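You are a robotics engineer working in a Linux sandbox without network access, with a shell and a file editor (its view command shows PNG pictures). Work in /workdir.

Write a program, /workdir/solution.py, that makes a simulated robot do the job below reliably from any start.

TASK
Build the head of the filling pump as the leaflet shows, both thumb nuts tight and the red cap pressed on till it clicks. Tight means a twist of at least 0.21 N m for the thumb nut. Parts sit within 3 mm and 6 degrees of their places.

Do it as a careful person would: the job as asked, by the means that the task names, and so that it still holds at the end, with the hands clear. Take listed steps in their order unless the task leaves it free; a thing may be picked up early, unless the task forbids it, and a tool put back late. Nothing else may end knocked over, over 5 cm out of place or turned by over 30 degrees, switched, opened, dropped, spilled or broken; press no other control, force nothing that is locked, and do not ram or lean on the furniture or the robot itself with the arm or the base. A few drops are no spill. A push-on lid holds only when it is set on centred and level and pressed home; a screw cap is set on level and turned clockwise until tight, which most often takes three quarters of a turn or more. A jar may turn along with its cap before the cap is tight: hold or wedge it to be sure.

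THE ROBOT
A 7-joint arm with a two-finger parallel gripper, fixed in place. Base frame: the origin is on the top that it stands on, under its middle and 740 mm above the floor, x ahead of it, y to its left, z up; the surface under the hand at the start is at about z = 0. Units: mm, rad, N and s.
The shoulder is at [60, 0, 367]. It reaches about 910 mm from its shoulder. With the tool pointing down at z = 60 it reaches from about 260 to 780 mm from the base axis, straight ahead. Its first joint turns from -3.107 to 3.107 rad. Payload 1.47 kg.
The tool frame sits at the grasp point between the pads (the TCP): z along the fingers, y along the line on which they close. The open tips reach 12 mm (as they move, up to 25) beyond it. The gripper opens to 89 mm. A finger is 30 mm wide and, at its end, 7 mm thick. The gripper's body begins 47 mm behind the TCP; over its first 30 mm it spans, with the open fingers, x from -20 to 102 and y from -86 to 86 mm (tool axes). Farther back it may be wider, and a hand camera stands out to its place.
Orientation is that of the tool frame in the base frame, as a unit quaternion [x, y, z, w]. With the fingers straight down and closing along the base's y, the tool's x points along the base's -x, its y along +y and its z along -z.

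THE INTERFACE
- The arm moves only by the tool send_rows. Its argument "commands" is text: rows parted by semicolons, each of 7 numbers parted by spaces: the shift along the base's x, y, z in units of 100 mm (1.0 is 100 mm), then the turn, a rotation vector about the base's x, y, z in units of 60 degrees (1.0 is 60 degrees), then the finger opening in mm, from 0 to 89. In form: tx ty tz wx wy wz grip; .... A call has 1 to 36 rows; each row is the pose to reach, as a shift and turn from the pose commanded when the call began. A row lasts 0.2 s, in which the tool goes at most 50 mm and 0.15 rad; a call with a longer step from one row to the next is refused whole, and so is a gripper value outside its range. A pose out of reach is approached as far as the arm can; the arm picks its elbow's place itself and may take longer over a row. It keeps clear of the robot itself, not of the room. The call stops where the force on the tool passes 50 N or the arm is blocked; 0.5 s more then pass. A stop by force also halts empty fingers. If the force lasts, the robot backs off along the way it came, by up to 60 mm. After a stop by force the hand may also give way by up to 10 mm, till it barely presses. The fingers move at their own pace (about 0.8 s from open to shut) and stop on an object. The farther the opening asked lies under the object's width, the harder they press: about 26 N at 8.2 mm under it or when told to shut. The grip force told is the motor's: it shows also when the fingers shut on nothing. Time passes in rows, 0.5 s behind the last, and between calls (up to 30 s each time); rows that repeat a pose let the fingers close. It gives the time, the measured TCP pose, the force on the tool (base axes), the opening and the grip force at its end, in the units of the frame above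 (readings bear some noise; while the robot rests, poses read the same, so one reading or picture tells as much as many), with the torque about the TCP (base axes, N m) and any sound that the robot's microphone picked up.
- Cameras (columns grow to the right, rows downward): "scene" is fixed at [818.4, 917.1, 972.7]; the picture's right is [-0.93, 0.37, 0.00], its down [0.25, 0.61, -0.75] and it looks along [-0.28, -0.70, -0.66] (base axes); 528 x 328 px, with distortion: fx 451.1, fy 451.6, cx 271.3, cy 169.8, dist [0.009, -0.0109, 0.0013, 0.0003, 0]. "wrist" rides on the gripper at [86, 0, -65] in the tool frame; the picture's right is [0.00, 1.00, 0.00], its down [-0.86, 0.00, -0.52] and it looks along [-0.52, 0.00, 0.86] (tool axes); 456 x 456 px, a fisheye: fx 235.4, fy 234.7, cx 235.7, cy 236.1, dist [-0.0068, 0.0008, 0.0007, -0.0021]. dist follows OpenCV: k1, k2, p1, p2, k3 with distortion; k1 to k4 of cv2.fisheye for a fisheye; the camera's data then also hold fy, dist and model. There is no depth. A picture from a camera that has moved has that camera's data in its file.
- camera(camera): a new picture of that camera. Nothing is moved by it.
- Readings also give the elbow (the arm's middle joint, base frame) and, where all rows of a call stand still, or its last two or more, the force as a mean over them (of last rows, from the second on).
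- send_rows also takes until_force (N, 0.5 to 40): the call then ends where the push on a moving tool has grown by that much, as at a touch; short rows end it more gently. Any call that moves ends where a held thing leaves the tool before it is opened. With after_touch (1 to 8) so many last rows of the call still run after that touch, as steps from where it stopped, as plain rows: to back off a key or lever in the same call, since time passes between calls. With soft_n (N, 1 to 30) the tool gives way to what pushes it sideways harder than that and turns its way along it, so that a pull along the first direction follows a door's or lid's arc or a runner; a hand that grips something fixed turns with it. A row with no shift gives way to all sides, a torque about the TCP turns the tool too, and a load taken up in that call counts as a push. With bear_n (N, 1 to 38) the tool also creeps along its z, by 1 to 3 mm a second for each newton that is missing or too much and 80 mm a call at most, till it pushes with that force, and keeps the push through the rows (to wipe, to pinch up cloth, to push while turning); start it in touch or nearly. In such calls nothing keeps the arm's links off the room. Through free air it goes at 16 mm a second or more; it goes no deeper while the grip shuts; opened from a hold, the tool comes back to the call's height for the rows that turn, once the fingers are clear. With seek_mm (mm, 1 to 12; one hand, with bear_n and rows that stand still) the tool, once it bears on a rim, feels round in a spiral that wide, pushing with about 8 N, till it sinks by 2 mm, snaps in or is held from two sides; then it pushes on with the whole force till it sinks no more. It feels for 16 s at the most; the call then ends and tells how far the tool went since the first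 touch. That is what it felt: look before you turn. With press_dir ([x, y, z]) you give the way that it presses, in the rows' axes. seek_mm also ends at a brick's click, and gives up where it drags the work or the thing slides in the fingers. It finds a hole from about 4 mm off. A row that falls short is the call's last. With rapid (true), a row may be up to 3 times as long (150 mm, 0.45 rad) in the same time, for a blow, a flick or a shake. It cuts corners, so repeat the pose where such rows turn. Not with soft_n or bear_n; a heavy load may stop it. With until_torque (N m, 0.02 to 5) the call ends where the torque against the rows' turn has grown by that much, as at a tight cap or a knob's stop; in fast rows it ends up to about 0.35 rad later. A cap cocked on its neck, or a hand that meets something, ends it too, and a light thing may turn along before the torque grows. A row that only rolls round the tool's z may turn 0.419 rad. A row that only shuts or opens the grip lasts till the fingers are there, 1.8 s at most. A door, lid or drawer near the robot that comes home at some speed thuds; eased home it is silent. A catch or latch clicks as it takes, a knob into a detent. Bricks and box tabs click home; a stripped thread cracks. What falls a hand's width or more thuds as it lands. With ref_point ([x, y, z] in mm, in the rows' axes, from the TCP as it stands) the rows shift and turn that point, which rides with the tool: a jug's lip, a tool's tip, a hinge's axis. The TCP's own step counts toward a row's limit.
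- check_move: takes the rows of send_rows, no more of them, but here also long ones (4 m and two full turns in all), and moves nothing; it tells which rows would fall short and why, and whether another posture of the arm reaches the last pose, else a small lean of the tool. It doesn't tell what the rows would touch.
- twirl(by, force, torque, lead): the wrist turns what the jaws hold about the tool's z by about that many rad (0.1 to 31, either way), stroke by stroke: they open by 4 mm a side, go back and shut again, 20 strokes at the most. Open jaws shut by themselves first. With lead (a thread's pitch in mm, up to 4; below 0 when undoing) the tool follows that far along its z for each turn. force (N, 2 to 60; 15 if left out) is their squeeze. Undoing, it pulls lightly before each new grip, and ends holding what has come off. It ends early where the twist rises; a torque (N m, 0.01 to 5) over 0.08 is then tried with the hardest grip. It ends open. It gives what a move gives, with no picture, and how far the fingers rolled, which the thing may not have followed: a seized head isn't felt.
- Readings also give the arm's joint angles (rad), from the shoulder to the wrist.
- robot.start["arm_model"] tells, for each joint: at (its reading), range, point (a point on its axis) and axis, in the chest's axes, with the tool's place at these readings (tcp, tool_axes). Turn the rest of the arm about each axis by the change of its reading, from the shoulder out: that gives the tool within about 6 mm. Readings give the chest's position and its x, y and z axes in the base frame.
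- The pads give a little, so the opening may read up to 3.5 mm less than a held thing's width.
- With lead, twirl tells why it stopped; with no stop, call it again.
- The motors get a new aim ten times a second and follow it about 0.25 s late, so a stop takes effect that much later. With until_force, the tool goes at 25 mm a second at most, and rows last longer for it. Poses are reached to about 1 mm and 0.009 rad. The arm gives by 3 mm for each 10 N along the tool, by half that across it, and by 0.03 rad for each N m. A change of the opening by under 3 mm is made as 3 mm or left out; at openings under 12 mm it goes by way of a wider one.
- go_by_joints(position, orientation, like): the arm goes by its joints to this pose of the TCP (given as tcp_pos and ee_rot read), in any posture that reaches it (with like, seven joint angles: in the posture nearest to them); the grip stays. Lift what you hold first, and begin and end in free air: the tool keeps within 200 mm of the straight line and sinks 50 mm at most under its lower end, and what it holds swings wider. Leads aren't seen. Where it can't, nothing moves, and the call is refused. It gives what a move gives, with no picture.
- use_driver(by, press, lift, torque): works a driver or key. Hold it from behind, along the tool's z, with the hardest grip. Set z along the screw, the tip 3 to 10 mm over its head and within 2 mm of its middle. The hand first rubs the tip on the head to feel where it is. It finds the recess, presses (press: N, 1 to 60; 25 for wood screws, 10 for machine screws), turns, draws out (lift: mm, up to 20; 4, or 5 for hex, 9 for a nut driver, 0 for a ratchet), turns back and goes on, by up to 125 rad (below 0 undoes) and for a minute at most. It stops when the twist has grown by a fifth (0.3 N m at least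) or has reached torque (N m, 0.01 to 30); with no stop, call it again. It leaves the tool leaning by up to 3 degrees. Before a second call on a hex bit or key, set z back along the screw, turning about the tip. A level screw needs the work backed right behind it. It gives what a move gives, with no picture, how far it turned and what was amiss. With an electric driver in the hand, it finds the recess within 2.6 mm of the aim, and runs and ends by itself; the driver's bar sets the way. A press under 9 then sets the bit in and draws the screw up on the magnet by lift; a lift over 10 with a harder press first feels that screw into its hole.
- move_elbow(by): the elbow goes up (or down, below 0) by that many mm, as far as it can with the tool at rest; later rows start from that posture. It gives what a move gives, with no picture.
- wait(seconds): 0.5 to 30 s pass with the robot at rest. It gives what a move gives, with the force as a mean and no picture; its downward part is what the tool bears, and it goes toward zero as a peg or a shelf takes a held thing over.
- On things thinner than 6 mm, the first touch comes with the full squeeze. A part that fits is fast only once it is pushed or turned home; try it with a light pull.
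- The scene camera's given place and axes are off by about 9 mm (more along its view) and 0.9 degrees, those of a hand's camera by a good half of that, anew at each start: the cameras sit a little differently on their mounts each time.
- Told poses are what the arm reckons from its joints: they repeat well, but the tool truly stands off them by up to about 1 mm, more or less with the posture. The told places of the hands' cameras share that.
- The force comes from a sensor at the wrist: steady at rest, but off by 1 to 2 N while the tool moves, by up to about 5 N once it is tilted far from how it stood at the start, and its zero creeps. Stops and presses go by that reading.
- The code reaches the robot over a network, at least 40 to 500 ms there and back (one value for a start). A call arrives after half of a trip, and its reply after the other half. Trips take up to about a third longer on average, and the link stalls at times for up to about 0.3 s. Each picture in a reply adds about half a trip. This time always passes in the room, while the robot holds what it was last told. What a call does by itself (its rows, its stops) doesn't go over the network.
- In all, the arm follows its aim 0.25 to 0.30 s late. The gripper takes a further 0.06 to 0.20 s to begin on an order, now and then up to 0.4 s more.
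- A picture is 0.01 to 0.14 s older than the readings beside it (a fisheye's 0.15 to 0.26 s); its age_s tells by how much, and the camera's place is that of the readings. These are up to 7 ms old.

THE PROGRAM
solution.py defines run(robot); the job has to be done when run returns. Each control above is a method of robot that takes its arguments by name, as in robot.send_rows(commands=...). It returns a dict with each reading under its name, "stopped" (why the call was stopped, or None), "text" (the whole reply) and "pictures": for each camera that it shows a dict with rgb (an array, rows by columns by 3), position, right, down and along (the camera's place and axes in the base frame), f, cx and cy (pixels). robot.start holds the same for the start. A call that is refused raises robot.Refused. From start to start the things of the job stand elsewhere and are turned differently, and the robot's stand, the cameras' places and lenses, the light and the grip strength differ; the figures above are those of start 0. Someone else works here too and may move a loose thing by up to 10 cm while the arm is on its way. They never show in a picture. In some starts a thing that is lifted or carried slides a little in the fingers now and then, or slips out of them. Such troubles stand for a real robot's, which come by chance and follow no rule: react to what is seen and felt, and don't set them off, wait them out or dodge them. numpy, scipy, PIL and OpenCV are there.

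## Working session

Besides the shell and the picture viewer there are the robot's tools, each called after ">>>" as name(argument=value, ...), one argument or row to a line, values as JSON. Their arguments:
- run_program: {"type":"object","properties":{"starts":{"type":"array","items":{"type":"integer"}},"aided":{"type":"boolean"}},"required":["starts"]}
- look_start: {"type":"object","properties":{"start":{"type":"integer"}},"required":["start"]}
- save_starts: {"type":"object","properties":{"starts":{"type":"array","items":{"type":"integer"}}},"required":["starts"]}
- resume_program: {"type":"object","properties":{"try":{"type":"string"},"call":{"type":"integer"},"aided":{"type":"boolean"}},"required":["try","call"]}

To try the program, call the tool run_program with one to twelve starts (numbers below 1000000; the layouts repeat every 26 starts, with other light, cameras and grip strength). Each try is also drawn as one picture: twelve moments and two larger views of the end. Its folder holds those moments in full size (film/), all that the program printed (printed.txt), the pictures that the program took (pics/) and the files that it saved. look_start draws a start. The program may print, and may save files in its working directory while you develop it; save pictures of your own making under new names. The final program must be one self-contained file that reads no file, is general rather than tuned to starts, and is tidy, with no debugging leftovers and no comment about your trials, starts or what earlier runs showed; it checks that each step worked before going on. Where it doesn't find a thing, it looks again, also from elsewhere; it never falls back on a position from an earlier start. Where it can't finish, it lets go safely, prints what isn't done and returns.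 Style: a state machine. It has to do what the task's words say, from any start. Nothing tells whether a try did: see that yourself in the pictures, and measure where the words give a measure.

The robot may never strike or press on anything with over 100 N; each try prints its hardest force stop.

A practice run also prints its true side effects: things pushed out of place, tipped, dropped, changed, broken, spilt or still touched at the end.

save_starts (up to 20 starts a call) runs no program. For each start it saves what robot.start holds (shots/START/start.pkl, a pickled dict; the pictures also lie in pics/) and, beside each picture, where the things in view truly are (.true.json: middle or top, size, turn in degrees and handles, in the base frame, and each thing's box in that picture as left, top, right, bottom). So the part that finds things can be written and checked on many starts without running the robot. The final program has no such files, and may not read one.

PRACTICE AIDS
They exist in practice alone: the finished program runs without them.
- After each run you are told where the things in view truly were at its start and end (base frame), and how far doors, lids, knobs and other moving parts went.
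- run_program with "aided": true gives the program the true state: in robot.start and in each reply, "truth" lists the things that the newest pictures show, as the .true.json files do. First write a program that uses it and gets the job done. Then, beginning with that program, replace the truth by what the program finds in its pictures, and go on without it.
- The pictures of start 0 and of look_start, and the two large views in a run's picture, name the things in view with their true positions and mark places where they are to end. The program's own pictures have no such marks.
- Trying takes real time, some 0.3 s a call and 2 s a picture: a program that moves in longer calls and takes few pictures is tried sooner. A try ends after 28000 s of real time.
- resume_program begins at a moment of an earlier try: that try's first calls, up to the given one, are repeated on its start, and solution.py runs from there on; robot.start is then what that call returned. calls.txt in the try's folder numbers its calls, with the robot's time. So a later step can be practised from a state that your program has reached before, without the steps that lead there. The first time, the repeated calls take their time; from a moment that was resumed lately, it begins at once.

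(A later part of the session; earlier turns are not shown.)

```bash
cd /workdir && cat src/25_finding.py src/30_kinematics.py src/40_arm.py
```

```text
# ---------------------------------------------------------------- finding things

def slid(pose, figures):
    """A frame shifted over the table and turned about the upright."""
    return Pose(pose.p + [figures[0], figures[1], 0], turn(UP * figures[2]) @ pose.R)


def fit_on_level(shape, pose, views, others, play=(4, 4, 0.1), reaches=(4, 3, 2, 1.5, 1.5)):
    return slid(pose, settle(shape, views, lambda figures, view: (slid(pose, figures), view.pose), play, others, reaches))


def support(body, views, others):
    """How well the views bear the body's edges out (-1 to 1), and how many edge points they show."""
    agreement = np.concatenate([view.agreement(body, others) for view in views])
    return agreement.sum() / (len(agreement) + 5), len(agreement)


def find_housing(views, centre, reach, cell):
    chart = Chart(views, centre, reach, cell, ROBOT)
    edges, _, seen = chart.layer(DISC)
    busy = ndimage.uniform_filter(np.abs(edges), int(60 / cell)) > 0.2
    found = chart.matches(HOUSING, Pose(), 2 * np.pi, busy & seen, 1)
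    return Body(HOUSING, found[0][1]) if found and found[0][0] > 0.27 else None


def calibrate(spot, views):
    """The housing's frame and the camera's mounting that make these near views of it agree, and their least support."""
    play = np.array([10, 10, 0.1, 4, 4, 4, 0.008, 0.008, 0.008])
    marks = HOUSING.wire[::20]
    singles = [(view, body.pose) for view in views if (body := find_housing([view], spot, 150, 2.0))]
    groups = [[(view, other) for view, other in singles if np.all(np.less(pose.apart(other), (35, 0.25)))]
              for _, pose in singles]
    if not groups:
        return 0.0, None, None
    group, fits = max(groups, key=len), []
    targets = [(view, view.pixels(pose(marks), view.told)) for view, pose in group]

    def frames(figures, view):
        return slid(group[0][1], figures), view.told.nudged(figures[3:])

    def misfit(figures, depth):
        misses = [3 * figures / play, [100 * (figures[5] - depth)]]
        for view, pixels in targets:
            pose, camera = frames(figures, view)
            misses.append(0.2 * (view.pixels(pose(marks), camera) - pixels).ravel())
        return np.concatenate(misses)

    for depth in range(-21, 22, 7):
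        figures = optimize.least_squares(misfit, depth * np.eye(9)[5], x_scale=play, loss="soft_l1", args=[depth]).x
        for reaches in ((5, 4, 3, 3), (3, 2, 2, 1.5)):
            figures = figures + settle(HOUSING, views, lambda f, view: frames(figures + f, view), play, [], reaches)
        pose, supports = slid(group[0][1], figures), []
        for view in views:
            edges = view.outline(Body(HOUSING, pose))
            supports.append(view.accord(*view.trace(edges, *frames(figures, view))).mean())
        fits.append((min(supports), pose, figures[3:]))
    return max(fits, key=lambda fit: fit[0])


def find_leaflet(views, housing):
    chart = Chart(views, housing.pose((0, 200, 0)), 450, 4.0, [housing])
    behind = housing.pose.local(chart.points())
    wanted = (np.abs(behind[..., 0]) < 220) & (np.abs(behind[..., 1] - 290) < 90)
    found = chart.matches(LEAFLET, Pose.flat(0, 0, 0, housing.pose.yaw - 0.4), 0.8, wanted, 4)
    bodies = [Body(LEAFLET, fit_on_level(LEAFLET, pose, views, [housing])) for _, pose in found]
    return max(bodies, key=lambda body: support(body, views, [housing])[0], default=None)


def belief(part, views, others):
    """From 0 to about 0.8: how well the views show this part here, by its edges and its colour."""
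    kind, colours = part.kind, []
    for view in views:
        edges = view.outline(Body(kind.painted, part.pose), others)
        pixels = view.pixels(part.pose([edges[:, 0] - 3 * edges[:, 2], edges[:, 0] + 16 * edges[:, 2]]))
        colours.append(view.sample(view.rgb, pixels) / view.ground)
    likeness = kind.likeness(np.concatenate(colours, 1))
    inside, around = likeness.sum(1) / (likeness.shape[1] + 1)
    blurred = max(0, around - max(0.45, kind.likeness(np.ones(3))))
    closed, shown = np.transpose([view.closure(part, others) for view in views])
    return closed @ shown / max(shown @ shown, 1) * np.clip(0.25 + 1.5 * inside, 0, 1) * max(0, 1 - 3 * blurred)


def weigh(parts, views, others):
    """(belief, part) pairs for rivals of one kind; one that accounts for fewer edges than another counts for less."""
    counts = [sum(len(part.shape.edges(part.pose.local(view.pose.p))) for view in views) for part in parts]
    return [(belief(part, views, others) * np.sqrt(count / max(counts)), part) for count, part in zip(counts, parts)]


def search_upright(kind, rest, chart, count):
    """The likeliest parts of this kind that stand upright on the table."""
    edges, colour, _ = chart.layer(4 * np.round(kind.painted.wire[:, 2].max() / 4))
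    cue = ndimage.uniform_filter(kind.likeness(colour) * np.abs(edges), int(2 * kind.painted.radius / chart.cell))
    period = 2 * np.pi / kind.folds if kind.folds else 0
    if kind.shape.radius > 30:
        cue[1::2] = cue[:, 1::2] = 0
    wanted = cue > max(0.01, np.sort(cue, None)[-min(cue.size, 20000 if period else 80000)])
    return [Part(kind, fit_on_level(kind.shape, pose, chart.views, chart.bodies))
            for _, pose in chart.matches(kind.shape, rest, period, wanted, count)]


def suspects(kind, views, centre, bodies, count):
    """Points near something to lie on, at which the views agree on novel edges of this kind's colour."""
    steps, radius = np.arange(-240, 241, 5.0), kind.shape.radius
    points = np.stack(np.meshgrid(centre[0] + steps, centre[1] + steps, np.arange(6, 180, 7.0)), -1).reshape(-1, 3)
    busy = [body for body in bodies if body.shape in (LEAFLET, BACKDROP, STAND, COLUMN)]
    room = points[:, 2].copy()
    for body in bodies:
        near = np.linalg.norm(points - body.middle, axis=1) < body.shape.radius + radius
        distance = body.distance(points[near])
        room[near] = np.minimum(room[near], np.where(distance < 15, -radius, np.inf) if body in busy else distance)
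    points = points[(room > 6 - radius / 4) & (room < 0.8 * radius)]
    logs, shown = -np.linalg.norm(points[:, :2] - centre[:2], axis=1) / 150, 0
    for view in views:
        colour = ndimage.maximum_filter(kind.likeness(cv2.blur(view.rgb, (3, 3)) / view.ground), 5)
        cue = np.abs(view.novel) ** 2 * (0.1 + colour)
        for size in (1.2 * radius, 0.6 * radius):
            cue = ndimage.uniform_filter(cue, int(size))
        eye = view.pose.p
        behind = eye + (points - eye) * eye[2] / np.maximum(eye[2] - points[:, 2:], 20)
        seen = view.sees(points, [body for body in bodies if body.shape is HOUSING]) & view.sees(behind, busy)
        logs, shown = logs + seen * np.log(view.sample(cue.astype(np.float32), view.pixels(points)) + 0.005), shown + seen
    merit = (logs + np.log(0.02)) / (shown + 1)
    points, picks = points[np.argsort(-merit)[:20000]][np.sort(merit)[::-1][:20000] > np.log(0.02)], []
    while len(points) and len(picks) < count:
        picks.append(points[0])
        points = points[np.linalg.norm(points - points[0], axis=1) > 0.8 * radius]
    return picks


def orient(kind, views, spot):
    """For each attitude of the kind, its best frame near the spot by the novel edges: (score, frame) pairs."""
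    shape, step = kind.shape, max(1.5, kind.shape.radius / 14)
    shifts = step * np.array(list(itertools.product(range(-8, 9), repeat=3)))
    windows = []
    for view in [view for view in views if view.sees(spot[None])[0]]:
        moves = np.round(view.pixels(spot + shifts) - view.pixels(spot)).astype(int)
        moves, which = np.unique(moves @ [1, view.size[0]], return_inverse=True)
        windows.append((view, ndimage.gaussian_filter(view.novel, step / 2).ravel(), moves, which))
    found = []
    for axes in kind.attitudes:
        pose, total = Pose(spot - axes @ shape.middle, axes), np.zeros(len(shifts))
        for view, field, moves, which in windows:
            edges = shape.edges(pose.local(view.pose.p))
            pixels, normals = view.trace(edges[spread(0, len(edges), 60).astype(int)], pose)
            cells = np.round(pixels).astype(int) @ [1, view.size[0]]
            accord = (field.take(moves[:, None] + cells, mode="clip") @ facing(normals).astype(np.complex64)).real / 60
            total += (accord[which] - 0.1) * np.sqrt(len(edges))
        found.append((total.max(), pose.shifted(shifts[np.argmax(total)])))
    return sorted(found, key=lambda pair: -pair[0])


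def fit_freely(shape, pose, views, others):
    middle = pose @ Pose(shape.middle)

    def frames(figures, view):
        return middle.nudged(figures) @ Pose(-shape.middle), view.pose

    return frames(settle(shape, views, frames, (2, 2, 2, 0.1, 0.1, 0.1), others, (4, 3, 2, 1.5, 1.5)), views[0])[0]


def laid_flat(part, bodies):
    """The frame of the nearest of a part's rests, on the face that it nearly lies on."""
    ups = [part.pose.R @ (rest @ alike).R[2] for rest in part.kind.rests for alike in part.kind.alike]
    axes = Rotation.align_vectors(UP, max(ups, key=lambda up: up[2]))[0].as_matrix() @ part.pose.R
    flat = Body(part.shape, Pose(part.middle - axes @ part.shape.middle, axes))
    drops = np.arange(-4, 4, 0.1)
    plumb = flat.middle * [1, 1, 0] + (lowest(flat) - drops[:, None]) * UP
    solid = np.min([plumb[:, 2], *(body.distance(plumb) for body in bodies)], axis=0) < 0
    return flat.pose.shifted(-drops[np.argmax(solid)] * (solid.any() > solid[0]) * UP)


def search_fallen(kind, views, spots, bodies):
    """The likeliest ways for a part of this kind to lie near these spots, flat or leaning on something."""
    tried, parts = [], []
    found = sorted((pair for spot in spots for pair in orient(kind, views, spot)), key=lambda pair: -pair[0])
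    for score, pose in found:
        part = Part(kind, pose)
        if score < max(1, 0.5 * found[0][0]) or len(tried) == 7:
            break
        if not any(part.resembles(other, 0.4 * kind.shape.radius, 0.55) for other in tried):
            tried.append(part)
            free = Part(kind, fit_freely(kind.shape, pose, views, bodies))
            flat = Part(kind, fit_on_level(kind.shape, laid_flat(free, bodies), views, bodies))
            parts += [flat] * bool(min(lowest(flat), room_round(flat, bodies, 3.0)) < 2)
            parts += [free] * bool(room_round(free, bodies, 3.0) < 2.5 and not free.resembles(flat, 6, 0.14))
    return parts


def fit_closely(kind, start, views, others):
    """The part fitted very near this frame, as (support, frame); a round part keeps its axes."""
    figures = settle(kind.shape, views, lambda f, view: (slid(start, f).shifted(f[3] * UP), view.pose),
                     (0.7, 0.7, 0.03 if kind.folds else 1e-4, 0.4), others, (4, 3, 2, 1.5))
    body = Body(kind.shape, slid(start, figures).shifted(figures[3] * UP))
    return support(body, views, others)[0], body.pose


def fit_in_hand(kind, hold, view, others):
    """The held part's frame in the tool's, allowing for its having slid down or, held by its hub, turned."""
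    pose = view.tool @ hold
    steady = fit_closely(kind, pose, [view], others)
    twists = np.arange(-0.6, 0.61, 0.1) if kind is STAR_KIND and steady[0] < 0.5 else [0]
    best = max((fit_closely(kind, slid(pose, (0, 0, twist)).shifted(-slide * UP), [view], others)
                for twist in twists for slide in (0, *range(4, 17, 2))), key=lambda fit: fit[0])
    return view.tool.inverse() @ (best if best[0] > max(steady[0] + 0.08, 0.3) else steady)[1]
# ---------------------------------------------------------------- the arm's chain

SHOULDER = np.array([60.0, 0.0, 367.0])
UPPER_ARM = np.array([52.5, 0.0, 293.0])
FOREARM = np.array([-77.5, 0.0, 342.5])
WRIST = np.array([-76.0, 0.0, 247.0])
ELBOW_SWING = 110.0


def about(axis, angles):
    cross = np.cross(np.eye(3), np.eye(3)[axis])
    return np.eye(3) + np.multiply.outer(np.sin(angles), cross) + np.multiply.outer(1 - np.cos(angles), cross @ cross)


def chain(q):
    """Elbow, wrist and tool frame at these joint angles."""
    upper = about(2, q[0]) @ about(1, q[1]) @ about(2, q[2])
    fore = upper @ about(1, q[3])
    hand = fore @ about(2, q[4]) @ about(1, q[5])
    elbow = SHOULDER + upper @ UPPER_ARM
    wrist = elbow + fore @ FOREARM
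    return elbow, wrist, Pose(wrist + hand @ WRIST, hand @ about(2, q[6] + np.pi))


def postures(tool, limits):
    """Sets of joint angles that give this tool frame, with the elbow on top and the wrist not rolled over."""
    q7 = np.linspace(*limits[6], 360)
    hand = tool.R @ about(2, -q7 - np.pi)
    reach = tool.p - hand @ WRIST - SHOULDER
    a, b = np.linalg.norm(UPPER_ARM), np.linalg.norm(FOREARM)
    bend = ((reach ** 2).sum(1) - a * a - b * b) / (2 * a * b)
    q4 = np.arccos(np.clip(bend, -1, 1)) + np.arctan2(*UPPER_ARM[::2]) - np.arctan2(*FOREARM[::2])
    in_fore = about(1, -q4) @ UPPER_ARM + FOREARM
    in_hand = np.einsum("nij,ni->nj", hand, reach)
    sine = -in_hand[:, 1] / np.minimum(in_fore[:, 0], -1e-6)
    q5 = np.arcsin(np.clip(sine, -1, 1))
    q6 = wrap(np.arctan2(in_fore[:, 0] * np.cos(q5), in_fore[:, 2]) - np.arctan2(in_hand[:, 0], in_hand[:, 2]))
    upper = hand @ about(1, -q6) @ about(2, -q5) @ about(1, -q4)
    side = np.where(upper[:, 2, 0] > 0, -1, 1)
    q1 = np.arctan2(side * upper[:, 1, 2], side * upper[:, 0, 2])
    q2 = side * np.arccos(np.clip(upper[:, 2, 2], -1, 1))
    q3 = np.arctan2(side * upper[:, 2, 1], -side * upper[:, 2, 0])
    elbow, sideways = upper @ UPPER_ARM, unit(np.cross(UP, reach))
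    on_top = (np.abs((elbow * sideways).sum(1)) < ELBOW_SWING) & ((np.cross(elbow, reach) * sideways).sum(1) > 0)
    q = np.stack([q1, q2, q3, q4, q5, q6, q7], 1)[(np.abs(bend) < 1) & (np.abs(sine) < 0.97) & on_top]
    return q[((q >= limits[:, 0]) & (q <= limits[:, 1])).all(1)]


def strain(q, limits):
    """How awkward postures are: elbow swung out, wrist rolled over, joints near their ends."""
    room = np.minimum(q - limits[:, 0], limits[:, 1] - q)
    swing = np.abs(np.sin(q[:, 2]) * np.sin(q[:, 1]))
    return (0.25 * q[:, 2] ** 2 + 1.5 * swing ** 2 + 0.3 * q[:, 4] ** 2 + 0.03 * q[:, 6] ** 2
            + 25 * (np.maximum(0.3 - room, 0) ** 2).sum(1))


def best_posture(tool, limits, like=None):
    """The easiest joint angles for a tool frame (the last kept near `like`) and their strain; None if out of reach."""
    q = postures(tool, limits)
    if not len(q):
        return None, np.inf
    effort = strain(q, limits)
    best = np.argmin(effort if like is None else effort + (q[:, 6] - like[6]) ** 2)
    return q[best], effort[best]


def hand_frame(position, heading, tilt=0.0):
    """Fingers down, the camera looking along `heading`; tilt leans the fingers that way too."""
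    return Pose(position, about(2, heading) @ about(1, np.pi - tilt))
# ---------------------------------------------------------------- the controls

class Stuck(Exception):
    """A move could not be planned, was refused or did not get where it should."""


class Arm:
    """The robot's controls in terms of frames, and its latest readings."""

    def __init__(self, robot):
        self.robot = robot
        self.limits = np.array(robot.start["arm_model"]["range"])
        self.mount = np.zeros(6)
        self.note(robot.start)
        self.opening = self.gap
        self.first_view = View(robot.start["pictures"]["wrist"], self.tool, self.gap, self.mount)
        self.camera = self.tool.inverse() @ self.first_view.told

    def note(self, reply):
        self.tool = Pose(reply["tcp_pos"], Rotation.from_quat(reply["ee_rot"]).as_matrix())
        self.gap, self.joints = reply["finger_gap"], np.array(reply["joint angles"])
        self.stopped, self.heard = reply["stopped"] or "", str(reply.get("heard") or "")
        return reply

    def call(self, control, **arguments):
        try:
            return getattr(self.robot, control)(**arguments)
        except self.robot.Refused as refusal:
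            raise Stuck(str(refusal)) from refusal

    def look(self):
        return View(self.call("camera", camera="wrist")["pictures"]["wrist"], self.tool, self.gap, self.mount)

    def send(self, frames, **options):
        """Goes through the frames, a row each. True unless it was stopped or fell short."""
        for first in range(0, len(frames), 36):
            rows = [[*(frame.p - self.tool.p) / 100,
                     *Rotation.from_matrix(frame.R @ self.tool.R.T).as_rotvec() * 3 / np.pi, self.opening]
                    for frame in frames[first:first + 36]]
            commands = "; ".join(" ".join(f"{value:.5f}" for value in row) for row in rows)
            self.note(self.call("send_rows", commands=commands, **options))
            if self.stopped or self.tool.apart(frames[first + len(rows) - 1])[0] > 4:
                return False
        return True

    def move(self, target, step=15.0, **options):
        """Goes straight to the target, by `step` mm a row."""
        return self.send(strides(self.tool, target, step), **options)

    def shift(self, by, step, **options):
        return self.move(self.tool.shifted(by), step, **options)

    def trim(self, target):
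        """Takes out what a move left between the tool and its target."""
        for _ in range(2):
            distance, angle = self.tool.apart(target)
            if distance > 0.3 or angle > 0.006:
                self.move(target, 3.0, until_force=8)

    def fingers(self, opening):
        self.opening = float(np.clip(opening, 0, 89))
        self.send([self.tool] * 2)

    def swing(self, joints):
        """Goes to a posture joint by joint, or else takes the tool along the same way by rows."""
        target = chain(joints)[2]
        try:
            self.note(self.call("go_by_joints", position=target.p.tolist(), like=joints.tolist(),
                                orientation=Rotation.from_matrix(target.R).as_quat().tolist()))
        except Stuck:
            count = int(np.abs(joints - self.joints).sum() / 0.04) + 2
            self.send([chain(stop)[2] for stop in np.linspace(self.joints, joints, count)[1:]])
        return not self.stopped and self.tool.apart(target)[0] < 8

    def twirl(self, **options):
        reply = self.note(self.call("twirl", **options))
        self.opening = self.gap
        return reply["text"]
```

```bash
cd /workdir && cat src/50_planner.py src/55_table.py
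```

```text
# ---------------------------------------------------------------- planning

LIFT = 95.0
TRAVEL_ROOM = 20.0
STEEPEST = 1.45
NARROW_ROOM = 6.0
NARROW_COST = 2.0
HIGHEST_COST = 12.0

# A way leads from a frame of the tool out to free air: its frames, in the tool's, and the posture at its end.
Way = collections.namedtuple("Way", "cost frames joints")
# A frame of the tool at a part, with a way for the open hand and one for the hand with the part in it.
Stance = collections.namedtuple("Stance", "cost tool opening open_way loaded_way")
Plan = collections.namedtuple("Plan", "cost grip pick")


def tilt_cost(tilt):
    return np.where(tilt < STEEPEST, 1.2 * tilt ** 2, np.inf)


def bearing(point):
    return np.arctan2(point[1] - SHOULDER[1], point[0] - SHOULDER[0])


def ring_frame(angle, radius=390.0, tilt=-0.3):
    """High over the table, with the camera on the outer side."""
    return hand_frame(SHOULDER * [1, 1, 0] + polar(radius, angle, 345), angle + np.pi, tilt)


def room_round(body, others, enough):
    """The free distance round a body, counted up to `enough`."""
    for other in others:
        enough = body.clearance(other, enough)
        if enough < -3:
            break
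    return enough


def ways_out(tool, rise):
    """The corners of ways from a tool frame to free air: up, leaning away from the arm, back, or aside first."""
    top, outward = rise * UP, bearing(tool.p)
    yield [tool.shifted(top)]
    for back in (-40 * tool.R[:, 2], -90 * tool.R[:, 2]):
        yield [tool.shifted(back), tool.shifted(back * [1, 1, 0] + top)]
    for lean in (0.15, 0.3):
        leaning = Pose(tool.p, turn(polar(lean, outward + QUARTER)) @ tool.R)
        yield [tool.shifted(0.15 * top), leaning.shifted(0.65 * top), leaning.shifted(top)]
    for length, angle in itertools.product((15, 40, 90), outward + np.radians([0, 45, -45, 90, -90, 135, -135, 180])):
        yield [tool.shifted(shift) for shift in (4 * UP, polar(length, angle, 4), polar(length, angle, rise))]


def lowest(body):
    return (body.shape.wire @ body.pose.R[2]).min() + body.pose.p[2]


class Planner:
    """Finds postures and ways that keep hand, arm and load clear of these bodies, and off the shunned frames."""

    def __init__(self, arm, bodies, shunned=()):
        self.arm, self.bodies, self.shunned, self.strains = arm, bodies, shunned, {}

    def arm_room(self, joints):
        elbow, wrist, _ = chain(joints)
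        points = np.linspace(elbow, wrist, 10)
        return min(points[:, 2].min(), *(body.shape.nearest(body.pose.local(points), 90)
                                         for body in self.bodies if body.shape is not COLUMN)) - 50

    def effort(self, tool):
        """What it costs the arm to hold the tool so."""
        key, tilt = (*np.round(tool.p / 12), *np.round(tool.R[:, ::2].ravel() * 30)), np.pi - tool.lean
        if key not in self.strains:
            self.strains[key] = best_posture(tool, self.arm.limits)[1] if tilt < STEEPEST else np.inf
        return tilt_cost(tilt) + 0.5 * self.strains[key]

    def strain_along(self, frames):
        """How much the arm's strain grows while the tool goes through the frames, and its last posture."""
        joints, first = best_posture(frames[0], self.arm.limits)
        worst = first
        for frame in frames:
            last, (joints, effort) = joints, best_posture(frame, self.arm.limits, joints)
            if joints is None or np.abs(joints - last)[3:].max() > 0.5 or self.arm_room(joints) < 0:
                return np.inf, None
            worst = max(worst, effort)
        return worst - first, joints

    def way_out(self, tool, loads, ways, bound):
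        """The easiest of the ways on which each load (shape, hold, bodies, room) keeps that room to those bodies."""
        best = None
        for count, way in enumerate(ways):
            cost = 0.1 * (len(way) - 1)
            if best and count > 4:
                break
            if cost < bound and room_round(Body(loads[0][0], way[-1]), self.bodies, 9.0) > 8:
                frames = [frame for a, b in itertools.pairwise([tool, *way]) for frame in strides(a, b, 14, 0.1)]
                if all(room_round(Body(shape, frame @ hold), others, 2.0) > room
                       for frame in frames for shape, hold, others, room in loads):
                    effort, joints = self.strain_along([tool, *frames[::-2][::-1]])
                    if cost + 0.5 * effort < bound:
                        best = Way(cost + 0.5 * effort, [tool.inverse() @ frame for frame in way], joints)
                        bound = best.cost - 0.1
        return best

    def tightness(self, tool, grip, hand):
        """What it costs to work at a tool frame: for the arm, for want of room and for want of a view."""
        headroom = lowest(Body(hand_at(round(grip.width)), tool))
        room = room_round(Body(hand, tool), self.bodies, 12.0) if headroom > 1.2 else 0
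        if room < 1.5 or any(far < 25 and angle < 0.45 for far, angle in map(tool.apart, self.shunned)):
            return np.inf
        pinched = tool([(0, 0, fingertip(grip.width) + beyond) for beyond in (-8, 2)])
        hidden = np.any([body.hides(pinched, tool(self.arm.camera.p)) for body in self.bodies], axis=0)
        return self.effort(tool) + 0.4 * max(0, 4 - headroom) + 2 / room - 2 / 12 + 0.6 * hidden.mean()

    def options(self, grip, places, opening, bound):
        """The tool's best frames, with their costs, for the grip on a part in one of these frames."""
        hand = hand_at(round(opening))
        tools = [tool for place in places if tilt_cost(np.pi - (tool := place @ grip.tool).lean) < bound]
        tips = np.array([tool(fingertip_corners(round(opening))) for tool in tools]).reshape(-1, 8, 3)
        room = np.min([tips[..., 2], *(body.distance(tips) for body in self.bodies if body.shape is HOUSING)], axis=0)
        costs = [(self.tightness(tool, grip, hand), tool) for tool, free in zip(tools, room.min(1))
                 if free > 1.2 and self.effort(tool) < bound]
        return sorted((pair for pair in costs if pair[0] < bound), key=lambda pair: pair[0])[:5]

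    def stance(self, grip, options, opening, part, rise, bound):
        """The first of these options that has ways in and out; with `part` given, to pick that up."""
        hand = hand_at(round(opening))
        for cost, tool in options:
            ways = list(itertools.islice(ways_out(tool, rise), None if part else 1))
            way = loaded = self.way_out(tool, [(hand, Pose(), self.bodies + [part] * bool(part), 1.2)], ways, bound - cost)
            if way and part:
                others = [body for body in self.bodies if part.clearance(body, 0.0) > -4]
                loads = [(hand_at(round(grip.width)), Pose(), self.bodies, 1.2),
                         (part.shape, tool.inverse() @ part.pose, others, room_round(part, others, 2.0) - 0.5)]
                loaded = self.way_out(tool, loads, ways, bound - cost - way.cost)
            if loaded:
                return Stance(cost + way.cost + loaded.cost, tool, opening, way, loaded)
        return None

    def put(self, grip, places, rise, bound=np.inf):
        opening = grip.width + RELEASE_ROOM
        return self.stance(grip, self.options(grip, places, opening, bound), opening, None, rise, bound)

    def plan(self, part, places, rise, rivals=25):
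        """The best grip by which to pick the part up and bring it to one of the places, of the first and some rivals."""
        kind, best, attempts = part.kind, None, 30
        starts = [part.pose @ alike for alike in kind.alike]
        pointing = np.array([grip.tool.R[:, 2] for grip in kind.grips])
        floors = np.array([grip.cost for grip in kind.grips])
        for frames in (starts, places):
            downward = (-pointing @ np.array([frame.R[2] for frame in frames]).T).max(1)
            floors += tilt_cost(np.arccos(np.clip(downward, -1, 1)))
        floors = (floors[:, None] + [0, NARROW_COST]).ravel()
        for index in np.argsort(floors, kind="stable"):
            grip, bound = kind.grips[index // 2], best.cost - 0.1 if best else HIGHEST_COST
            if floors[index] >= bound or best and rivals <= 0 or attempts <= 0:
                break
            opening, cost = grip.width + (PICK_ROOM, NARROW_ROOM)[index % 2], grip.cost + NARROW_COST * (index % 2)
            options = self.options(grip, starts, opening, bound - cost)
            put = options and self.put(grip, places, rise, bound - cost - options[0][0])
            pick = put and self.stance(grip, options, opening, part, LIFT, bound - cost - put.cost)
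            rivals, attempts = rivals - bool(best), attempts - bool(put)
            if pick:
                best = Plan(cost + pick.cost + put.cost, grip, pick)
        return best

    def route(self, goal, gap, load):
        """Postures to pass through, joint by joint, from the arm's present one to the goal."""
        start, limits = self.arm.joints, self.arm.limits

        def room(joints):
            tool = chain(joints)[2]
            pieces = [Body(hand_at(round(gap)), tool)] + ([Body(load.shape, tool @ load.pose)] if load else [])
            return min(self.arm_room(joints) + TRAVEL_ROOM,
                       *(min(room_round(piece, self.bodies, TRAVEL_ROOM), lowest(piece)) for piece in pieces))

        ends = [(chain(joints)[2].p, room(joints)) for joints in (start, goal)]

        def passable(a, b):
            for joints in np.linspace(a, b, int(np.abs(b - a).max() / 0.04) + 4)[1:-1]:
                place = chain(joints)[2].p
                needed = min(free - 2 + 0.15 * np.linalg.norm(place - end) for end, free in ends)
                if room(joints) < min(needed, TRAVEL_ROOM - 1):
                    return False
            return True

        def raised(joints, height):
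            tool = chain(joints)[2]
            return best_posture(tool.shifted(max(0, height - tool.p[2]) * UP), limits, joints)[0]

        def on_ring(joints, height):
            tool = chain(joints)[2]
            return best_posture(Pose(ring_frame(bearing(tool.p)).p * [1, 1, 0] + height * UP, tool.R), limits, joints)[0]

        routes = [[start, goal]]
        for height in (170, 230, 290, 360):
            firsts, lasts = ([detour(joints, height) for detour in (raised, on_ring)] for joints in (start, goal))
            routes += [[start, stop, goal] for stop in firsts + lasts]
            routes += [[start, first, last, goal] for first in firsts for last in lasts]
        for route in routes:
            if all(stop is not None for stop in route) and all(passable(a, b) for a, b in itertools.pairwise(route)):
                return [joints for a, b in itertools.pairwise(route) if np.abs(b - a).max() > 0.005
                        for joints in np.linspace(a, b, int(np.abs(b - a)[:6].max() / 1.1) + 2)[1:]]
        raise Stuck("no clear way")

    def vantage(self, spot, distance, used):
        """Joint angles from which the camera looks down on the spot, aslant from elsewhere if eyes were used before."""
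        around = spot + np.concatenate([polar(radius, spread(0, 2 * np.pi, 8)) for radius in (15, 50, 100)])
        choices = []
        for heading, tilt in itertools.product(spread(0, 2 * np.pi, 12), (-0.3, 0.0, 0.35, 0.7)):
            frame = hand_frame((0, 0, 0), heading, tilt)
            camera = frame @ self.arm.camera
            ray = camera.R @ unit([0, -0.25, 1])
            eye = spot - distance * ray
            tool = frame.shifted(eye - camera.p)
            joints, effort = best_posture(tool, self.arm.limits)
            if joints is not None:
                hidden = np.any([body.hides(around, eye) for body in self.bodies], axis=0).mean()
                again = sum(np.exp(-np.linalg.norm(eye - other) / 120) for other in used)
                slant = abs(np.arccos(-ray[2]) - (0.65 if used else 0.3))
                choices.append((0.5 * effort + 1.5 * slant + 3 * hidden + 3 * again, tool, joints))
        for _, tool, joints in sorted(choices, key=lambda choice: choice[0]):
            if room_round(Body(hand_at(89), tool), self.bodies, 30.0) > 25 and self.arm_room(joints) > 10:
                return joints
        return None
# ---------------------------------------------------------------- the state of the table

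FOUND = 0.33
HINTED = 0.2
NEAR = 45.0
ARRIVAL = 180.0
SHORT_DROP = 5.0
SEARCH_SPOTS = [SHOULDER * [1, 1, 0] + polar(radius, angle) for radius, widest, count in ((330, 2.6, 6), (600, 1.9, 8))
                for angle in spread(-widest, widest, count)]


def pins_in(block):
    return [Part(PIN_KIND, block.pose @ Pose((x, 0, PIN_FOOT))) for x in PIN_HOLES]


class Table:
    """What is known to stand where."""

    def __init__(self):
        self.housing = None
        self.fixed, self.loose, self.fitted = list(ROBOT), [], []
        self.occupied, self.pins_in_block = [], len(PIN_HOLES)
        self.hints, self.inspected, self.mistaken = [], [], []

    def bodies(self, *but):
        return [body for body in self.fixed + self.loose + self.fitted if body not in but]

    def of_kind(self, kind):
        return [part for part in self.loose if part.kind is kind]

    def missing(self, kind):
        needed = 1 if kind is BLOCK_KIND else sum(step.kind is kind for step in STEPS[len(self.fitted):])
        if kind is PIN_KIND and not self.of_kind(BLOCK_KIND):
            needed -= self.pins_in_block
        return needed - len(self.of_kind(kind))

    def wanted(self):
        return [kind for kind in KINDS if self.missing(kind) > 0]

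    def holder(self, part):
        """The block that a pin stands in; any other part goes by itself."""
        blocks = self.of_kind(BLOCK_KIND) if part.kind is PIN_KIND else []
        return next((block for block in blocks if block.distance(part.pose([0 * UP, 44 * UP])).min() < -2), part)

    def group(self, part):
        """The part, and the pins that stand in it."""
        return [other for other in self.loose if self.holder(other) is part]

    def add(self, part, views):
        self.pins_in_block += self.holder(part) is not part
        self.loose.append(part)
        self.occupied.append(part.middle)
        if part.kind is BLOCK_KIND:
            self.loose += sorted(pins_in(part), key=lambda pin: -support(pin, views, [part])[0])[:self.pins_in_block]

    def take(self, part):
        self.pins_in_block -= self.holder(part) is not part
        self.loose.remove(part)

    def forget(self, part):
        part = self.holder(part)
        self.loose = [other for other in self.loose if self.holder(other) is not part]
        self.suspect(part.kind, part.middle)

    def suspect(self, kind, spot):
        """Notes that a part of this kind has been lost over this spot, so that all places are worth a look anew."""
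        plumb = np.linspace(spot, spot * [1, 1, 0], 60)
        room = np.min([plumb[:, 2], *(body.distance(plumb) for body in self.bodies())], axis=0)
        self.hints.append((1.0, kind, plumb[np.argmax(room < 12)]))
        self.inspected.clear()

    def next_spot(self):
        """Where to look for missing parts: where there was a hint of one, then all round. None if nowhere."""
        self.hints = sorted((hint for hint in self.hints if hint[1] in self.wanted()), key=lambda hint: -hint[0])
        last = self.inspected[0] if self.inspected else self.housing.pose.p
        all_round = sorted(SEARCH_SPOTS, key=lambda spot: np.linalg.norm(spot - last)) if self.wanted() else []
        for spot in [spot for _, _, spot in self.hints] + all_round:
            spot = spot + DECK * (self.housing.distance(spot + 5 * UP) < 0) * UP
            if all(np.linalg.norm(spot - other) > NEAR for other in self.inspected):
                self.inspected.append(spot)
                return spot
        return None

    def sight_upright(self, views):
        """The missing parts that views of the whole table may show, as (certainty, part) pairs."""
        chart, rest = Chart(views, (250, 0), 800, 2.0, self.bodies()), Pose(R=self.housing.pose.R)
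        return [(belief(part, views, chart.bodies), part)
                for kind in self.wanted() for part in search_upright(kind, rest, chart, self.missing(kind) + 4)]

    def sight_around(self, views, spot):
        """The missing parts that near views of a spot may show, lying any way, as (certainty, part) pairs."""
        bodies, found = self.bodies(), []
        for view in views:
            view.discount(bodies)
        chart, rest = Chart(views, spot, 200, 1.5, bodies), Pose(R=self.housing.pose.R)
        for kind in self.wanted():
            seated = [Part(kind, self.housing.pose @ step.seat.shifted(step.rest * UP))
                      for step in STEPS[len(self.fitted):] if step.kind is kind is STEPS[len(self.fitted)].kind]
            seated += [pin for block in self.of_kind(BLOCK_KIND) for pin in pins_in(block) if kind is PIN_KIND]
            seated = [part for part in seated if np.linalg.norm(part.middle - spot) < NEAR]
            spots = suspects(kind, views, spot, bodies, 4) + [part.middle + 4 * UP for part in seated]
            parts = seated + search_upright(kind, rest, chart, 2) + search_fallen(kind, views, spots, bodies)
            found += [(1.5 * certainty, part) for certainty, part in weigh(parts, views, bodies)]
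            found += [(1.6 * support(part, views, bodies)[0], part) for part in seated if kind is PIN_KIND]
        return found

    def take_stock(self, sightings, views, spot=None):
        """Adds the parts that are clearly sighted, near the spot if given, and returns them; others become hints."""
        known, hinted = list(self.loose), []
        sightings = [(certainty - 0.2 * sum(part.resembles(other, 8, 0.2) for other in self.mistaken), part)
                     for certainty, part in sightings]
        for certainty, part in sorted(sightings, key=lambda pair: -pair[0]):
            others = self.bodies(self.holder(part)) + hinted
            twins = any(np.linalg.norm(part.middle - other.middle) < 8 for other in self.loose + hinted)
            if certainty > HINTED and self.missing(part.kind) > 0 and not twins and room_round(part, others, 1.0) > -2.5:
                if certainty > FOUND and (spot is None or np.linalg.norm(part.middle - spot) < NEAR + 5):
                    self.add(part, views)
                else:
                    hinted.append(part)
                    self.hints.append((certainty, part.kind, part.middle))
        return [part for part in self.loose if part not in known]

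    def follow(self, part, view):
        """Fits a loose part to a near view anew. False if the view shows that it is not there."""
        part = self.holder(part)
        others = self.bodies(part)
        whole = len(part.shape.edges(part.pose.local(view.pose.p)))
        if np.linalg.norm(view.pose.p - part.middle) > 380 or len(view.outline(part, others)) < 0.4 * whole:
            return True
        play = (4, 4, 0.1 if part.kind.folds else 1e-4)
        there = Part(part.kind, fit_on_level(part.shape, part.pose, [view], others, play, (6, 4, 3, 2, 1.5, 1.5)))
        if support(there, [view], others)[0] < part.kind.plainness:
            self.forget(part)
            return False
        change = there.pose @ part.pose.inverse()
        for moved in self.group(part):
            moved.pose = change @ moved.pose
        return True

    def review(self, view):
        """Follows all loose parts in a view. True if none has left its place."""
        return all([self.follow(part, view) for part in [part for part in self.loose if self.holder(part) is part]])

    def spare_places(self, part, rest):
        """Frames in which the part rests so on open table, among where things have stood and in easy reach."""
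        corners = np.array([0 * UP, *self.occupied, *self.housing.pose(CASE_CORNERS)], np.float32)
        hull, others, radius = cv2.convexHull(corners[:, :2].copy()), self.bodies(part), part.shape.radius
        spots = np.concatenate([SHOULDER * [1, 1, 0] + polar(r, np.arange(-1.7, 1.7, 0.06)) for r in range(300, 601, 25)])
        spots = spots[[cv2.pointPolygonTest(hull, spot[:2].tolist(), True) > radius / 3 for spot in spots]]
        room = np.min([body.distance(spots + z * UP) for body in others for z in (10, 80)], axis=0)
        merit = np.minimum(room - radius, 110) - 0.06 * np.linalg.norm(spots - part.middle, axis=1)
        chosen = [part.middle]
        for spot in spots[np.argsort(-merit)]:
            if len(chosen) < 4 and all(np.linalg.norm(spot - other) > 60 for other in chosen):
                chosen.append(spot)
        frames = [Pose.flat(*spot[:2], SHORT_DROP * (rest.lean > 0), yaw) @ rest @ alike for spot in chosen[1:]
                  for yaw in spread(0, 2 * np.pi, 12) for alike in part.kind.alike[::1 if part.kind.folds else 12]]
        return [frame for frame in frames if room_round(Body(part.shape, frame), others, 13.0) > 12]

    def seats(self, step):
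        """The frames that a step's part may have in its seat, and how high over them it arrives."""
        return [self.housing.pose @ step.seat @ alike for alike in step.kind.alike], ARRIVAL - step.seat.p[2]

    def when_needed(self, part):
        """The step for which the part is last needed, and the other bodies that will be there by then."""
        index = max(i for i, step in enumerate(STEPS) if step.kind is part.kind)
        built = [Part(step.kind, self.housing.pose @ step.seat) for step in STEPS[:index]]
        return STEPS[index], self.fixed + built + [other for other in self.loose
                                                   if other.kind not in [step.kind for step in STEPS[:index + 1]]]
```

```bash
cd /workdir && cat src/60_assembly.py
```

```text
# ---------------------------------------------------------------- the job

LONGEST_SLIDE = 16.0
NUT_TORQUE = 0.3
NUT_PITCH = 1.25
CLICK_FORCE = 30.0
PATIENCE = 12
LONGEST_SEARCH = 30

# Where to try a part that does not go in: shifts along the pads and across them, and a twist.
NUDGES = [(0, 0, 0), (-1.4, 0, 0), (1.4, 0, 0), (0, 1.2, 0), (0, -1.2, 0), (-2.8, 0, 0), (2.8, 0, 0),
          (-0.7, 0, 0.03), (0.7, 0, -0.03), (-4.2, 0, 0), (4.2, 0, 0)]
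TURNING_GRIP = Grip(hand_frame((0, 0, 5 + fingertip(NUT_WIDTH)), 0), NUT_WIDTH + 6, 0)
PUSHING_GRIP = Grip(hand_frame((0, 0, CAP_KIND.height + fingertip(0)), 0), 0, 0)


class Assembly:
    """The state machine: each state does one thing, checks it, and returns the next state."""

    def __init__(self, robot):
        self.arm, self.table = Arm(robot), Table()
        self.views = [self.arm.first_view]
        self.part = self.plan = self.hold = self.goal = self.spot = None
        self.way_back, self.avoid, self.urgent = [], [], []
        self.setbacks = self.searches = 0
        self.felt_home = self.secured = False

    def run(self):
        state = self.survey
        while state:
            try:
                state = state()
            except Exception as trouble:
                state = None if state in (self.give_up, self.finish) else self.setback(trouble, self.recover)
        left = [step.kind.name for step in STEPS[len(self.table.fitted):]]
        print("Not done, still to be fitted: " + ", ".join(left) if left else "The pump head is built.")

    # What the states are made of

    @property
    def step(self):
        return STEPS[len(self.table.fitted)]

    @property
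    def seat(self):
        return self.table.housing.pose @ self.step.seat

    def setback(self, reason, state):
        print("Setback:", reason)
        self.setbacks += 1
        return state if self.setbacks <= PATIENCE else self.give_up

    def planner(self, *without):
        return Planner(self.arm, self.table.bodies(*without), self.avoid)

    def holding(self):
        return self.hold is not None and self.arm.gap > self.plan.grip.width - 4.5

    def travel(self, joints):
        """Goes to a posture through free air. False if the held part is lost on the way."""
        if joints is None:
            raise Stuck("out of reach")
        load = self.hold and Body(self.part.shape, self.hold)
        for stop in self.planner().route(joints, self.arm.gap, load):
            arrived = self.arm.swing(stop)
            if load and not self.holding():
                return False
            if not arrived:
                raise Stuck("the arm stopped on its way " + self.arm.stopped)
        return True

    def reach(self, stance):
        """Travels to where a stance's way begins; one that cannot be reached stays shunned."""
        self.avoid.append(stance.tool)
        kept = self.travel(stance.open_way.joints)
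        self.avoid.pop()
        return kept

    def look_from(self, joints):
        self.travel(joints)
        return self.arm.look()

    def descend(self, tool, way):
        """Goes in to a tool frame along its way, gently. False if something is in it."""
        self.way_back = []
        for last, frame in itertools.pairwise([*way.frames[::-1], Pose()]):
            self.way_back.insert(0, tool @ last)
            if not self.arm.move(tool @ frame, 5.0, until_force=6) and self.arm.tool.apart(tool)[0] > 2:
                return False
        return True

    def back_out(self):
        """Leaves by the way that is kept for it, gently round its corners."""
        while self.way_back:
            self.arm.move(self.way_back.pop(0), 10.0, **({"until_force": 10} if self.way_back else {}))

    def let_go(self, height):
        """Opens, and lifts the fingertips to this height or at least clear of the part."""
        self.hold = None
        self.arm.fingers(self.plan.grip.width + RELEASE_ROOM)
        self.way_back = [self.arm.tool.shifted(max(50, height - self.arm.tool((0, 0, 25))[2]) * UP)]
        self.back_out()

    def hemmed_in(self, part):
        """Whether a part lies so near the pump that it could not be taken once the parts before it are fitted."""
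        if part.kind in (BLOCK_KIND, PIN_KIND, self.step.kind) or part.clearance(self.table.housing, 90.0) >= 90:
            return False
        step, bodies = self.table.when_needed(part)
        return not Planner(self.arm, bodies).plan(part, *self.table.seats(step), rivals=0)

    def errands(self, parts):
        """What to move, where to and from how high, best first: a part to its seat, else to where it can be taken
        anew, else what lies next to it out of the way. Parts that would get hemmed in go before all of these."""
        table = self.table
        while self.urgent:
            part = self.urgent.pop()
            if part in table.loose:
                yield part, table.spare_places(part, part.kind.rests[0]), LIFT
        for part in parts:
            if part.ready:
                yield part, *table.seats(self.step)
        for rest, part in itertools.product(self.step.kind.rests, parts):
            yield part, table.spare_places(part, rest), LIFT
        for part in sorted(table.loose, key=lambda other: other.clearance(parts[0], 90.0)):
            if part.kind not in (BLOCK_KIND, self.step.kind) and part.clearance(parts[0], 90.0) < 90:
                yield part, table.spare_places(part, part.kind.rests[0]), LIFT

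    def bring(self, places, rise, state):
        """Takes the held part over the best of these places. The state to go on with; None if none will do."""
        put = self.planner().put(Grip(self.hold.inverse(), self.plan.grip.width, 0), places, rise)
        if put:
            self.goal = put.tool @ self.hold
            return state if self.reach(put) else self.lose
        return None

    def check_hold(self):
        if self.part.kind is not PIN_KIND:
            self.hold = fit_in_hand(self.part.kind, self.hold, self.arm.look(), self.table.bodies())

    def aim(self, height, along=0.0, across=0.0, twist=0.0):
        """The tool's frame that has the held part this high over its goal, and nudged so."""
        closing = unit((self.goal @ self.hold.inverse()).R[:, 1] * [1, 1, 0])
        place = slid(self.goal, (0, 0, twist)).shifted(height * UP + along * np.cross(closing, UP) + across * closing)
        return place @ self.hold.inverse()

    def height(self):
        return (self.arm.tool @ self.hold).p[2] - self.goal.p[2]

    def sink(self):
        """Pushes the held part down for as long as it gives, slowly where it is to meet something."""
        rim, rest = self.step.rim, self.step.rest
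        for depth, pace, force in ((max(rim - 4, rest + 2), 1.2, 6), (rest + 3, 2.5, 6), (rest - 4, 1.0, 4)):
            before = np.inf
            while self.holding() and depth + 0.8 < self.height() < before - 0.25:
                before = self.height()
                self.arm.shift((depth - before) * UP, pace, until_force=force, soft_n=2)
                if self.arm.stopped and self.height() < rest + 1.2:
                    return
            if self.height() > depth + 1.5:
                return

    def captive(self):
        """Whether the held part, eased off what it stands on, is held from two sides."""
        self.arm.shift(2.5 * UP, 1.5)
        middle, held = self.arm.tool, True
        for side in SIDES:
            self.arm.move(middle.shifted(3 * side * middle.R[:, 1]), 0.6, until_force=4)
            held &= bool(self.arm.stopped)
            self.arm.move(middle, 1.5)
        self.arm.shift(-6 * UP, 1.0, until_force=6, soft_n=2)
        return held

    def is_home(self):
        """Whether the held part has come to rest in its seat, even if it has slid in the fingers meanwhile."""
        if self.height() > self.step.rest + 2:
            if self.part.kind is PIN_KIND:
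                return self.height() < LONGEST_SLIDE and self.captive()
            self.check_hold()
        return self.height() < self.step.rest + 2

    def height_in_seat(self, expected):
        """How high the step's part is seen over its seat, by as many looks as that takes. None if it is not."""
        kind, others, views = self.step.kind, self.table.bodies(), [self.arm.look()]
        starts = [self.seat.shifted(height * UP) for height in (expected, *np.arange(0, self.step.rim + 4, 3.0))]
        while True:
            (score, pose), *fits = [fit_closely(kind, start, views, others) for start in starts]
            best, best_pose = max(fits, key=lambda fit: fit[0])
            if score > kind.least_support * (0.5 if len(views) == 3 else 1) and score > best - 0.08:
                return pose.p[2] - self.seat.p[2]
            if len(views) == 3:
                return best_pose.p[2] - self.seat.p[2] if best > kind.least_support else None
            spot = starts[0](kind.shape.middle)
            views.append(self.look_from(self.planner().vantage(spot, 200, [view.pose.p for view in views])))

    def arm_at(self, tool):
        return best_posture(tool, self.arm.limits)[0]

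    def stand_over(self, grip, height):
        """Brings the empty hand, by this grip, to the step's part at this height over its seat."""
        places = [self.seat.shifted(height * UP) @ spin for spin in self.step.kind.spins]
        stance = self.planner().put(grip, places, 50)
        if not stance:
            raise Stuck(f"no way to the {self.step.kind.name} in its seat")
        self.arm.fingers(grip.width and grip.width + 6)
        self.reach(stance)
        if not self.descend(stance.tool, stance.open_way):
            self.avoid.append(stance.tool)
            raise Stuck(f"the hand did not get to the {self.step.kind.name} in its seat")
        self.arm.trim(stance.tool)

    # The states

    def survey(self):
        side = -1 if bearing(self.arm.tool.p) > 0 else 1
        for angles, tilt in (([-80, -40, 0, 40, 80], -0.3), ([60, 20, -20, -60], -0.1)):
            self.views += [self.look_from(self.arm_at(ring_frame(side * a, tilt=tilt))) for a in np.radians(angles)]
            self.table.housing = find_housing(self.views, (300, 0), 560, 4.0)
            if self.table.housing:
                return self.measure
        print("The pump is nowhere to be seen.")
        return self.give_up

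    def measure(self):
        table, housing = self.table, self.table.housing
        table.fixed = [*ROBOT, housing]
        near = [self.look_from(self.arm_at(hand_frame(housing.pose.p + z * UP, bearing(housing.pose.p) + heading)))
                for heading, z in zip(spread(0, 2 * np.pi, 4), (225, 255, 225, 255))]
        clarity, pose, mount = calibrate(housing.pose.p, near)
        if clarity < 0.45:
            return self.setback("the pump is not clearly seen", self.survey)
        housing.pose, self.arm.mount[:] = pose, mount
        self.views += near
        table.fixed += filter(None, [Body(BACKDROP, pose), find_leaflet(self.views, housing)])
        self.urgent += filter(self.hemmed_in, table.take_stock(table.sight_upright(self.views), self.views))
        return self.choose

    def choose(self):
        table = self.table
        if len(table.fitted) == len(STEPS):
            return self.finish
        self.spot = table.next_spot()
        if self.spot is not None and self.searches < LONGEST_SEARCH:
            return self.inspect
        parts = table.of_kind(self.step.kind)
        if not parts:
            print(f"The {self.step.kind.name} is nowhere to be seen.")
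            return self.give_up
        parts.sort(key=lambda part: (part.middle[2] < DECK, -room_round(part, table.bodies(part, table.holder(part)), 60.0)))
        for part, places, rise in self.errands(parts):
            self.plan = places and self.planner(part).plan(part, places, rise)
            if self.plan:
                self.part, part.pose = part, self.plan.pick.tool @ self.plan.grip.tool.inverse()
                return self.approach
        table.mistaken.append(parts[0])
        table.forget(parts[0])
        self.avoid.clear()
        return self.setback(f"no way to take the {self.step.kind.name}", self.choose)

    def inspect(self):
        views, self.searches = [], self.searches + 1
        self.arm.fingers(89)
        for distance in (270, 220, 180, 170):
            with contextlib.suppress(Stuck):
                views.append(self.look_from(self.planner().vantage(self.spot, distance, [view.pose.p for view in views])))
                self.table.review(views[-1])
        if views:
            sightings = self.table.sight_around(views, self.spot)
            self.urgent += filter(self.hemmed_in, self.table.take_stock(sightings, views, self.spot))
        return self.choose

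    def approach(self):
        part, pick, planned = self.part, self.plan.pick, self.part.pose
        self.arm.fingers(pick.opening)
        self.reach(pick)
        steady = self.table.review(self.arm.look())
        distance, angle = part.pose.apart(planned)
        if not steady or distance > 3 or angle > 0.06:
            return self.setback("things are not where they were", self.choose)
        if self.descend(part.pose @ self.plan.grip.tool, pick.open_way):
            return self.grasp
        touched = bool(self.arm.stopped)
        self.back_out()
        self.avoid.append(pick.tool)
        if touched:
            self.table.mistaken.append(part)
            self.table.forget(part)
        return self.setback(f"the hand did not get to the {part.kind.name}", self.choose)

    def grasp(self):
        part, grip = self.part, self.plan.grip
        if not self.table.follow(part, self.arm.look()):
            self.back_out()
            return self.setback(f"the {part.kind.name} has gone", self.choose)
        self.arm.trim(part.pose @ grip.tool)
        self.arm.fingers(grip.width - 10)
        if not -4 < self.arm.gap - grip.width < 2.5:
            self.arm.fingers(self.plan.pick.opening)
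            self.back_out()
            self.table.mistaken.append(part)
            self.table.forget(part)
            return self.setback(f"the fingers missed the {part.kind.name}", self.choose)
        self.table.take(part)
        self.hold = self.arm.tool.inverse() @ part.pose
        self.secured = False
        self.way_back = [self.arm.tool @ frame for frame in self.plan.pick.loaded_way.frames]
        self.back_out()
        return self.carry

    def carry(self):
        if not self.holding():
            return self.lose
        self.check_hold()
        due = self.part.kind is self.step.kind and self.part.ready
        return due and self.bring(*self.table.seats(self.step), self.insert) or self.park

    def insert(self):
        step, self.way_back = self.step, [self.arm.tool]
        self.arm.move(self.aim(step.rim + 14), 5.0, until_force=6)
        if not self.holding():
            return self.lose
        self.check_hold()
        above = step.rim + 3
        for nudge in NUDGES:
            if self.arm.move(self.aim(above, *nudge), 2.0, until_force=6):
                self.arm.trim(self.aim(above, *nudge))
            self.sink()
            self.felt_home = self.holding() and self.is_home()
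            if not self.holding():
                return self.lose
            if self.felt_home:
                return self.press if step.kind is CAP_KIND else self.release
            above = max(step.rim, self.height()) + 3
            self.arm.shift((above - self.height()) * UP, 3.0)
        self.avoid.append(self.aim(0))
        self.back_out()
        return self.setback(f"the {step.kind.name} does not go in", self.park)

    def press(self):
        self.arm.shift((-self.height() - 12) * UP, 1.2, until_force=CLICK_FORCE)
        self.secured = bool(self.arm.heard)
        return self.release

    def release(self):
        self.let_go(ARRIVAL)
        return self.verify

    def verify(self):
        step = self.step
        height = self.height_in_seat(0 if self.secured else step.rest)
        if self.secured and (height is None or height > step.rest + 3):
            height = 0
        if height is None or height > step.rest + 3:
            self.felt_home = False
            self.table.suspect(step.kind, self.seat(step.kind.shape.middle) + (height or 0) * UP)
            return self.setback(f"the {step.kind.name} is not in its seat", self.choose)
        self.part.pose = self.seat.shifted(height * UP)
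        if step.rest and (height > 3 or not self.secured):
            return self.tighten if step.kind is NUT_KIND else self.push_home
        self.part.pose = self.seat
        self.table.fitted.append(self.part)
        self.felt_home, self.setbacks, self.searches = False, 0, 0
        self.avoid.clear()
        return self.choose

    def tighten(self):
        self.stand_over(TURNING_GRIP, self.part.pose.p[2] - self.seat.p[2])
        lowest_z = self.seat(TURNING_GRIP.tool.p)[2] - 2
        again, self.secured = self.secured, False
        for _ in range(6):
            if self.arm.tool.p[2] < lowest_z + 0.5:
                self.arm.shift(2 * UP, 2.0)
            left = 2 * np.pi * (self.arm.tool.p[2] - lowest_z) / NUT_PITCH
            self.secured = "torque asked" in self.arm.twirl(by=float(np.clip(left, 3, 31)), lead=NUT_PITCH, torque=NUT_TORQUE)
            if self.secured:
                break
        self.way_back = [self.arm.tool.shifted(50 * UP)]
        self.back_out()
        return self.verify if self.secured and not again else self.setback("the nut is not yet tight and down", self.verify)

    def push_home(self):
        self.stand_over(PUSHING_GRIP, self.step.rest + 3)
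        self.arm.shift((-self.step.rest - 18) * UP, 1.2, until_force=CLICK_FORCE + 5)
        self.secured = bool(self.arm.heard or self.arm.stopped)
        self.back_out()
        return self.setback("the cap took a second push", self.verify)

    def park(self):
        for rest in self.part.kind.rests:
            state = self.bring(self.table.spare_places(self.part, rest), LIFT, self.set_down)
            if state:
                return state
        raise Stuck(f"nowhere to put the {self.part.kind.name}")

    def set_down(self):
        self.way_back = [self.arm.tool]
        self.arm.move(self.aim(LONGEST_SLIDE), 5.0, until_force=6)
        self.arm.move(self.aim(-4), 1.0, until_force=4)
        if not self.holding():
            return self.lose
        self.let_go(LIFT)
        self.table.suspect(self.part.kind, self.goal(self.part.shape.middle))
        return self.setback(f"the {self.part.kind.name} had to be set aside", self.choose)

    def lose(self):
        spot = (self.arm.tool @ self.hold)(self.part.shape.middle)
        self.let_go(ARRIVAL)
        self.felt_home = False
        self.table.suspect(self.part.kind, spot)
        return self.setback(f"the {self.part.kind.name} slipped out", self.choose)

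    def recover(self):
        self.back_out()
        if not self.table.occupied:
            return self.survey
        if self.hold:
            return self.carry
        return self.verify if self.felt_home else self.choose

    def give_up(self):
        self.back_out()
        if self.holding():
            with contextlib.suppress(Stuck):
                self.park()
            self.arm.shift((-4 - lowest(Body(self.part.shape, self.arm.tool @ self.hold))) * UP, 2.5, until_force=4)
            self.let_go(LIFT)
        return self.finish

    def finish(self):
        self.arm.shift(60 * UP, 10.0, until_force=10)
        return None


def run(robot):
    Assembly(robot).run()
```

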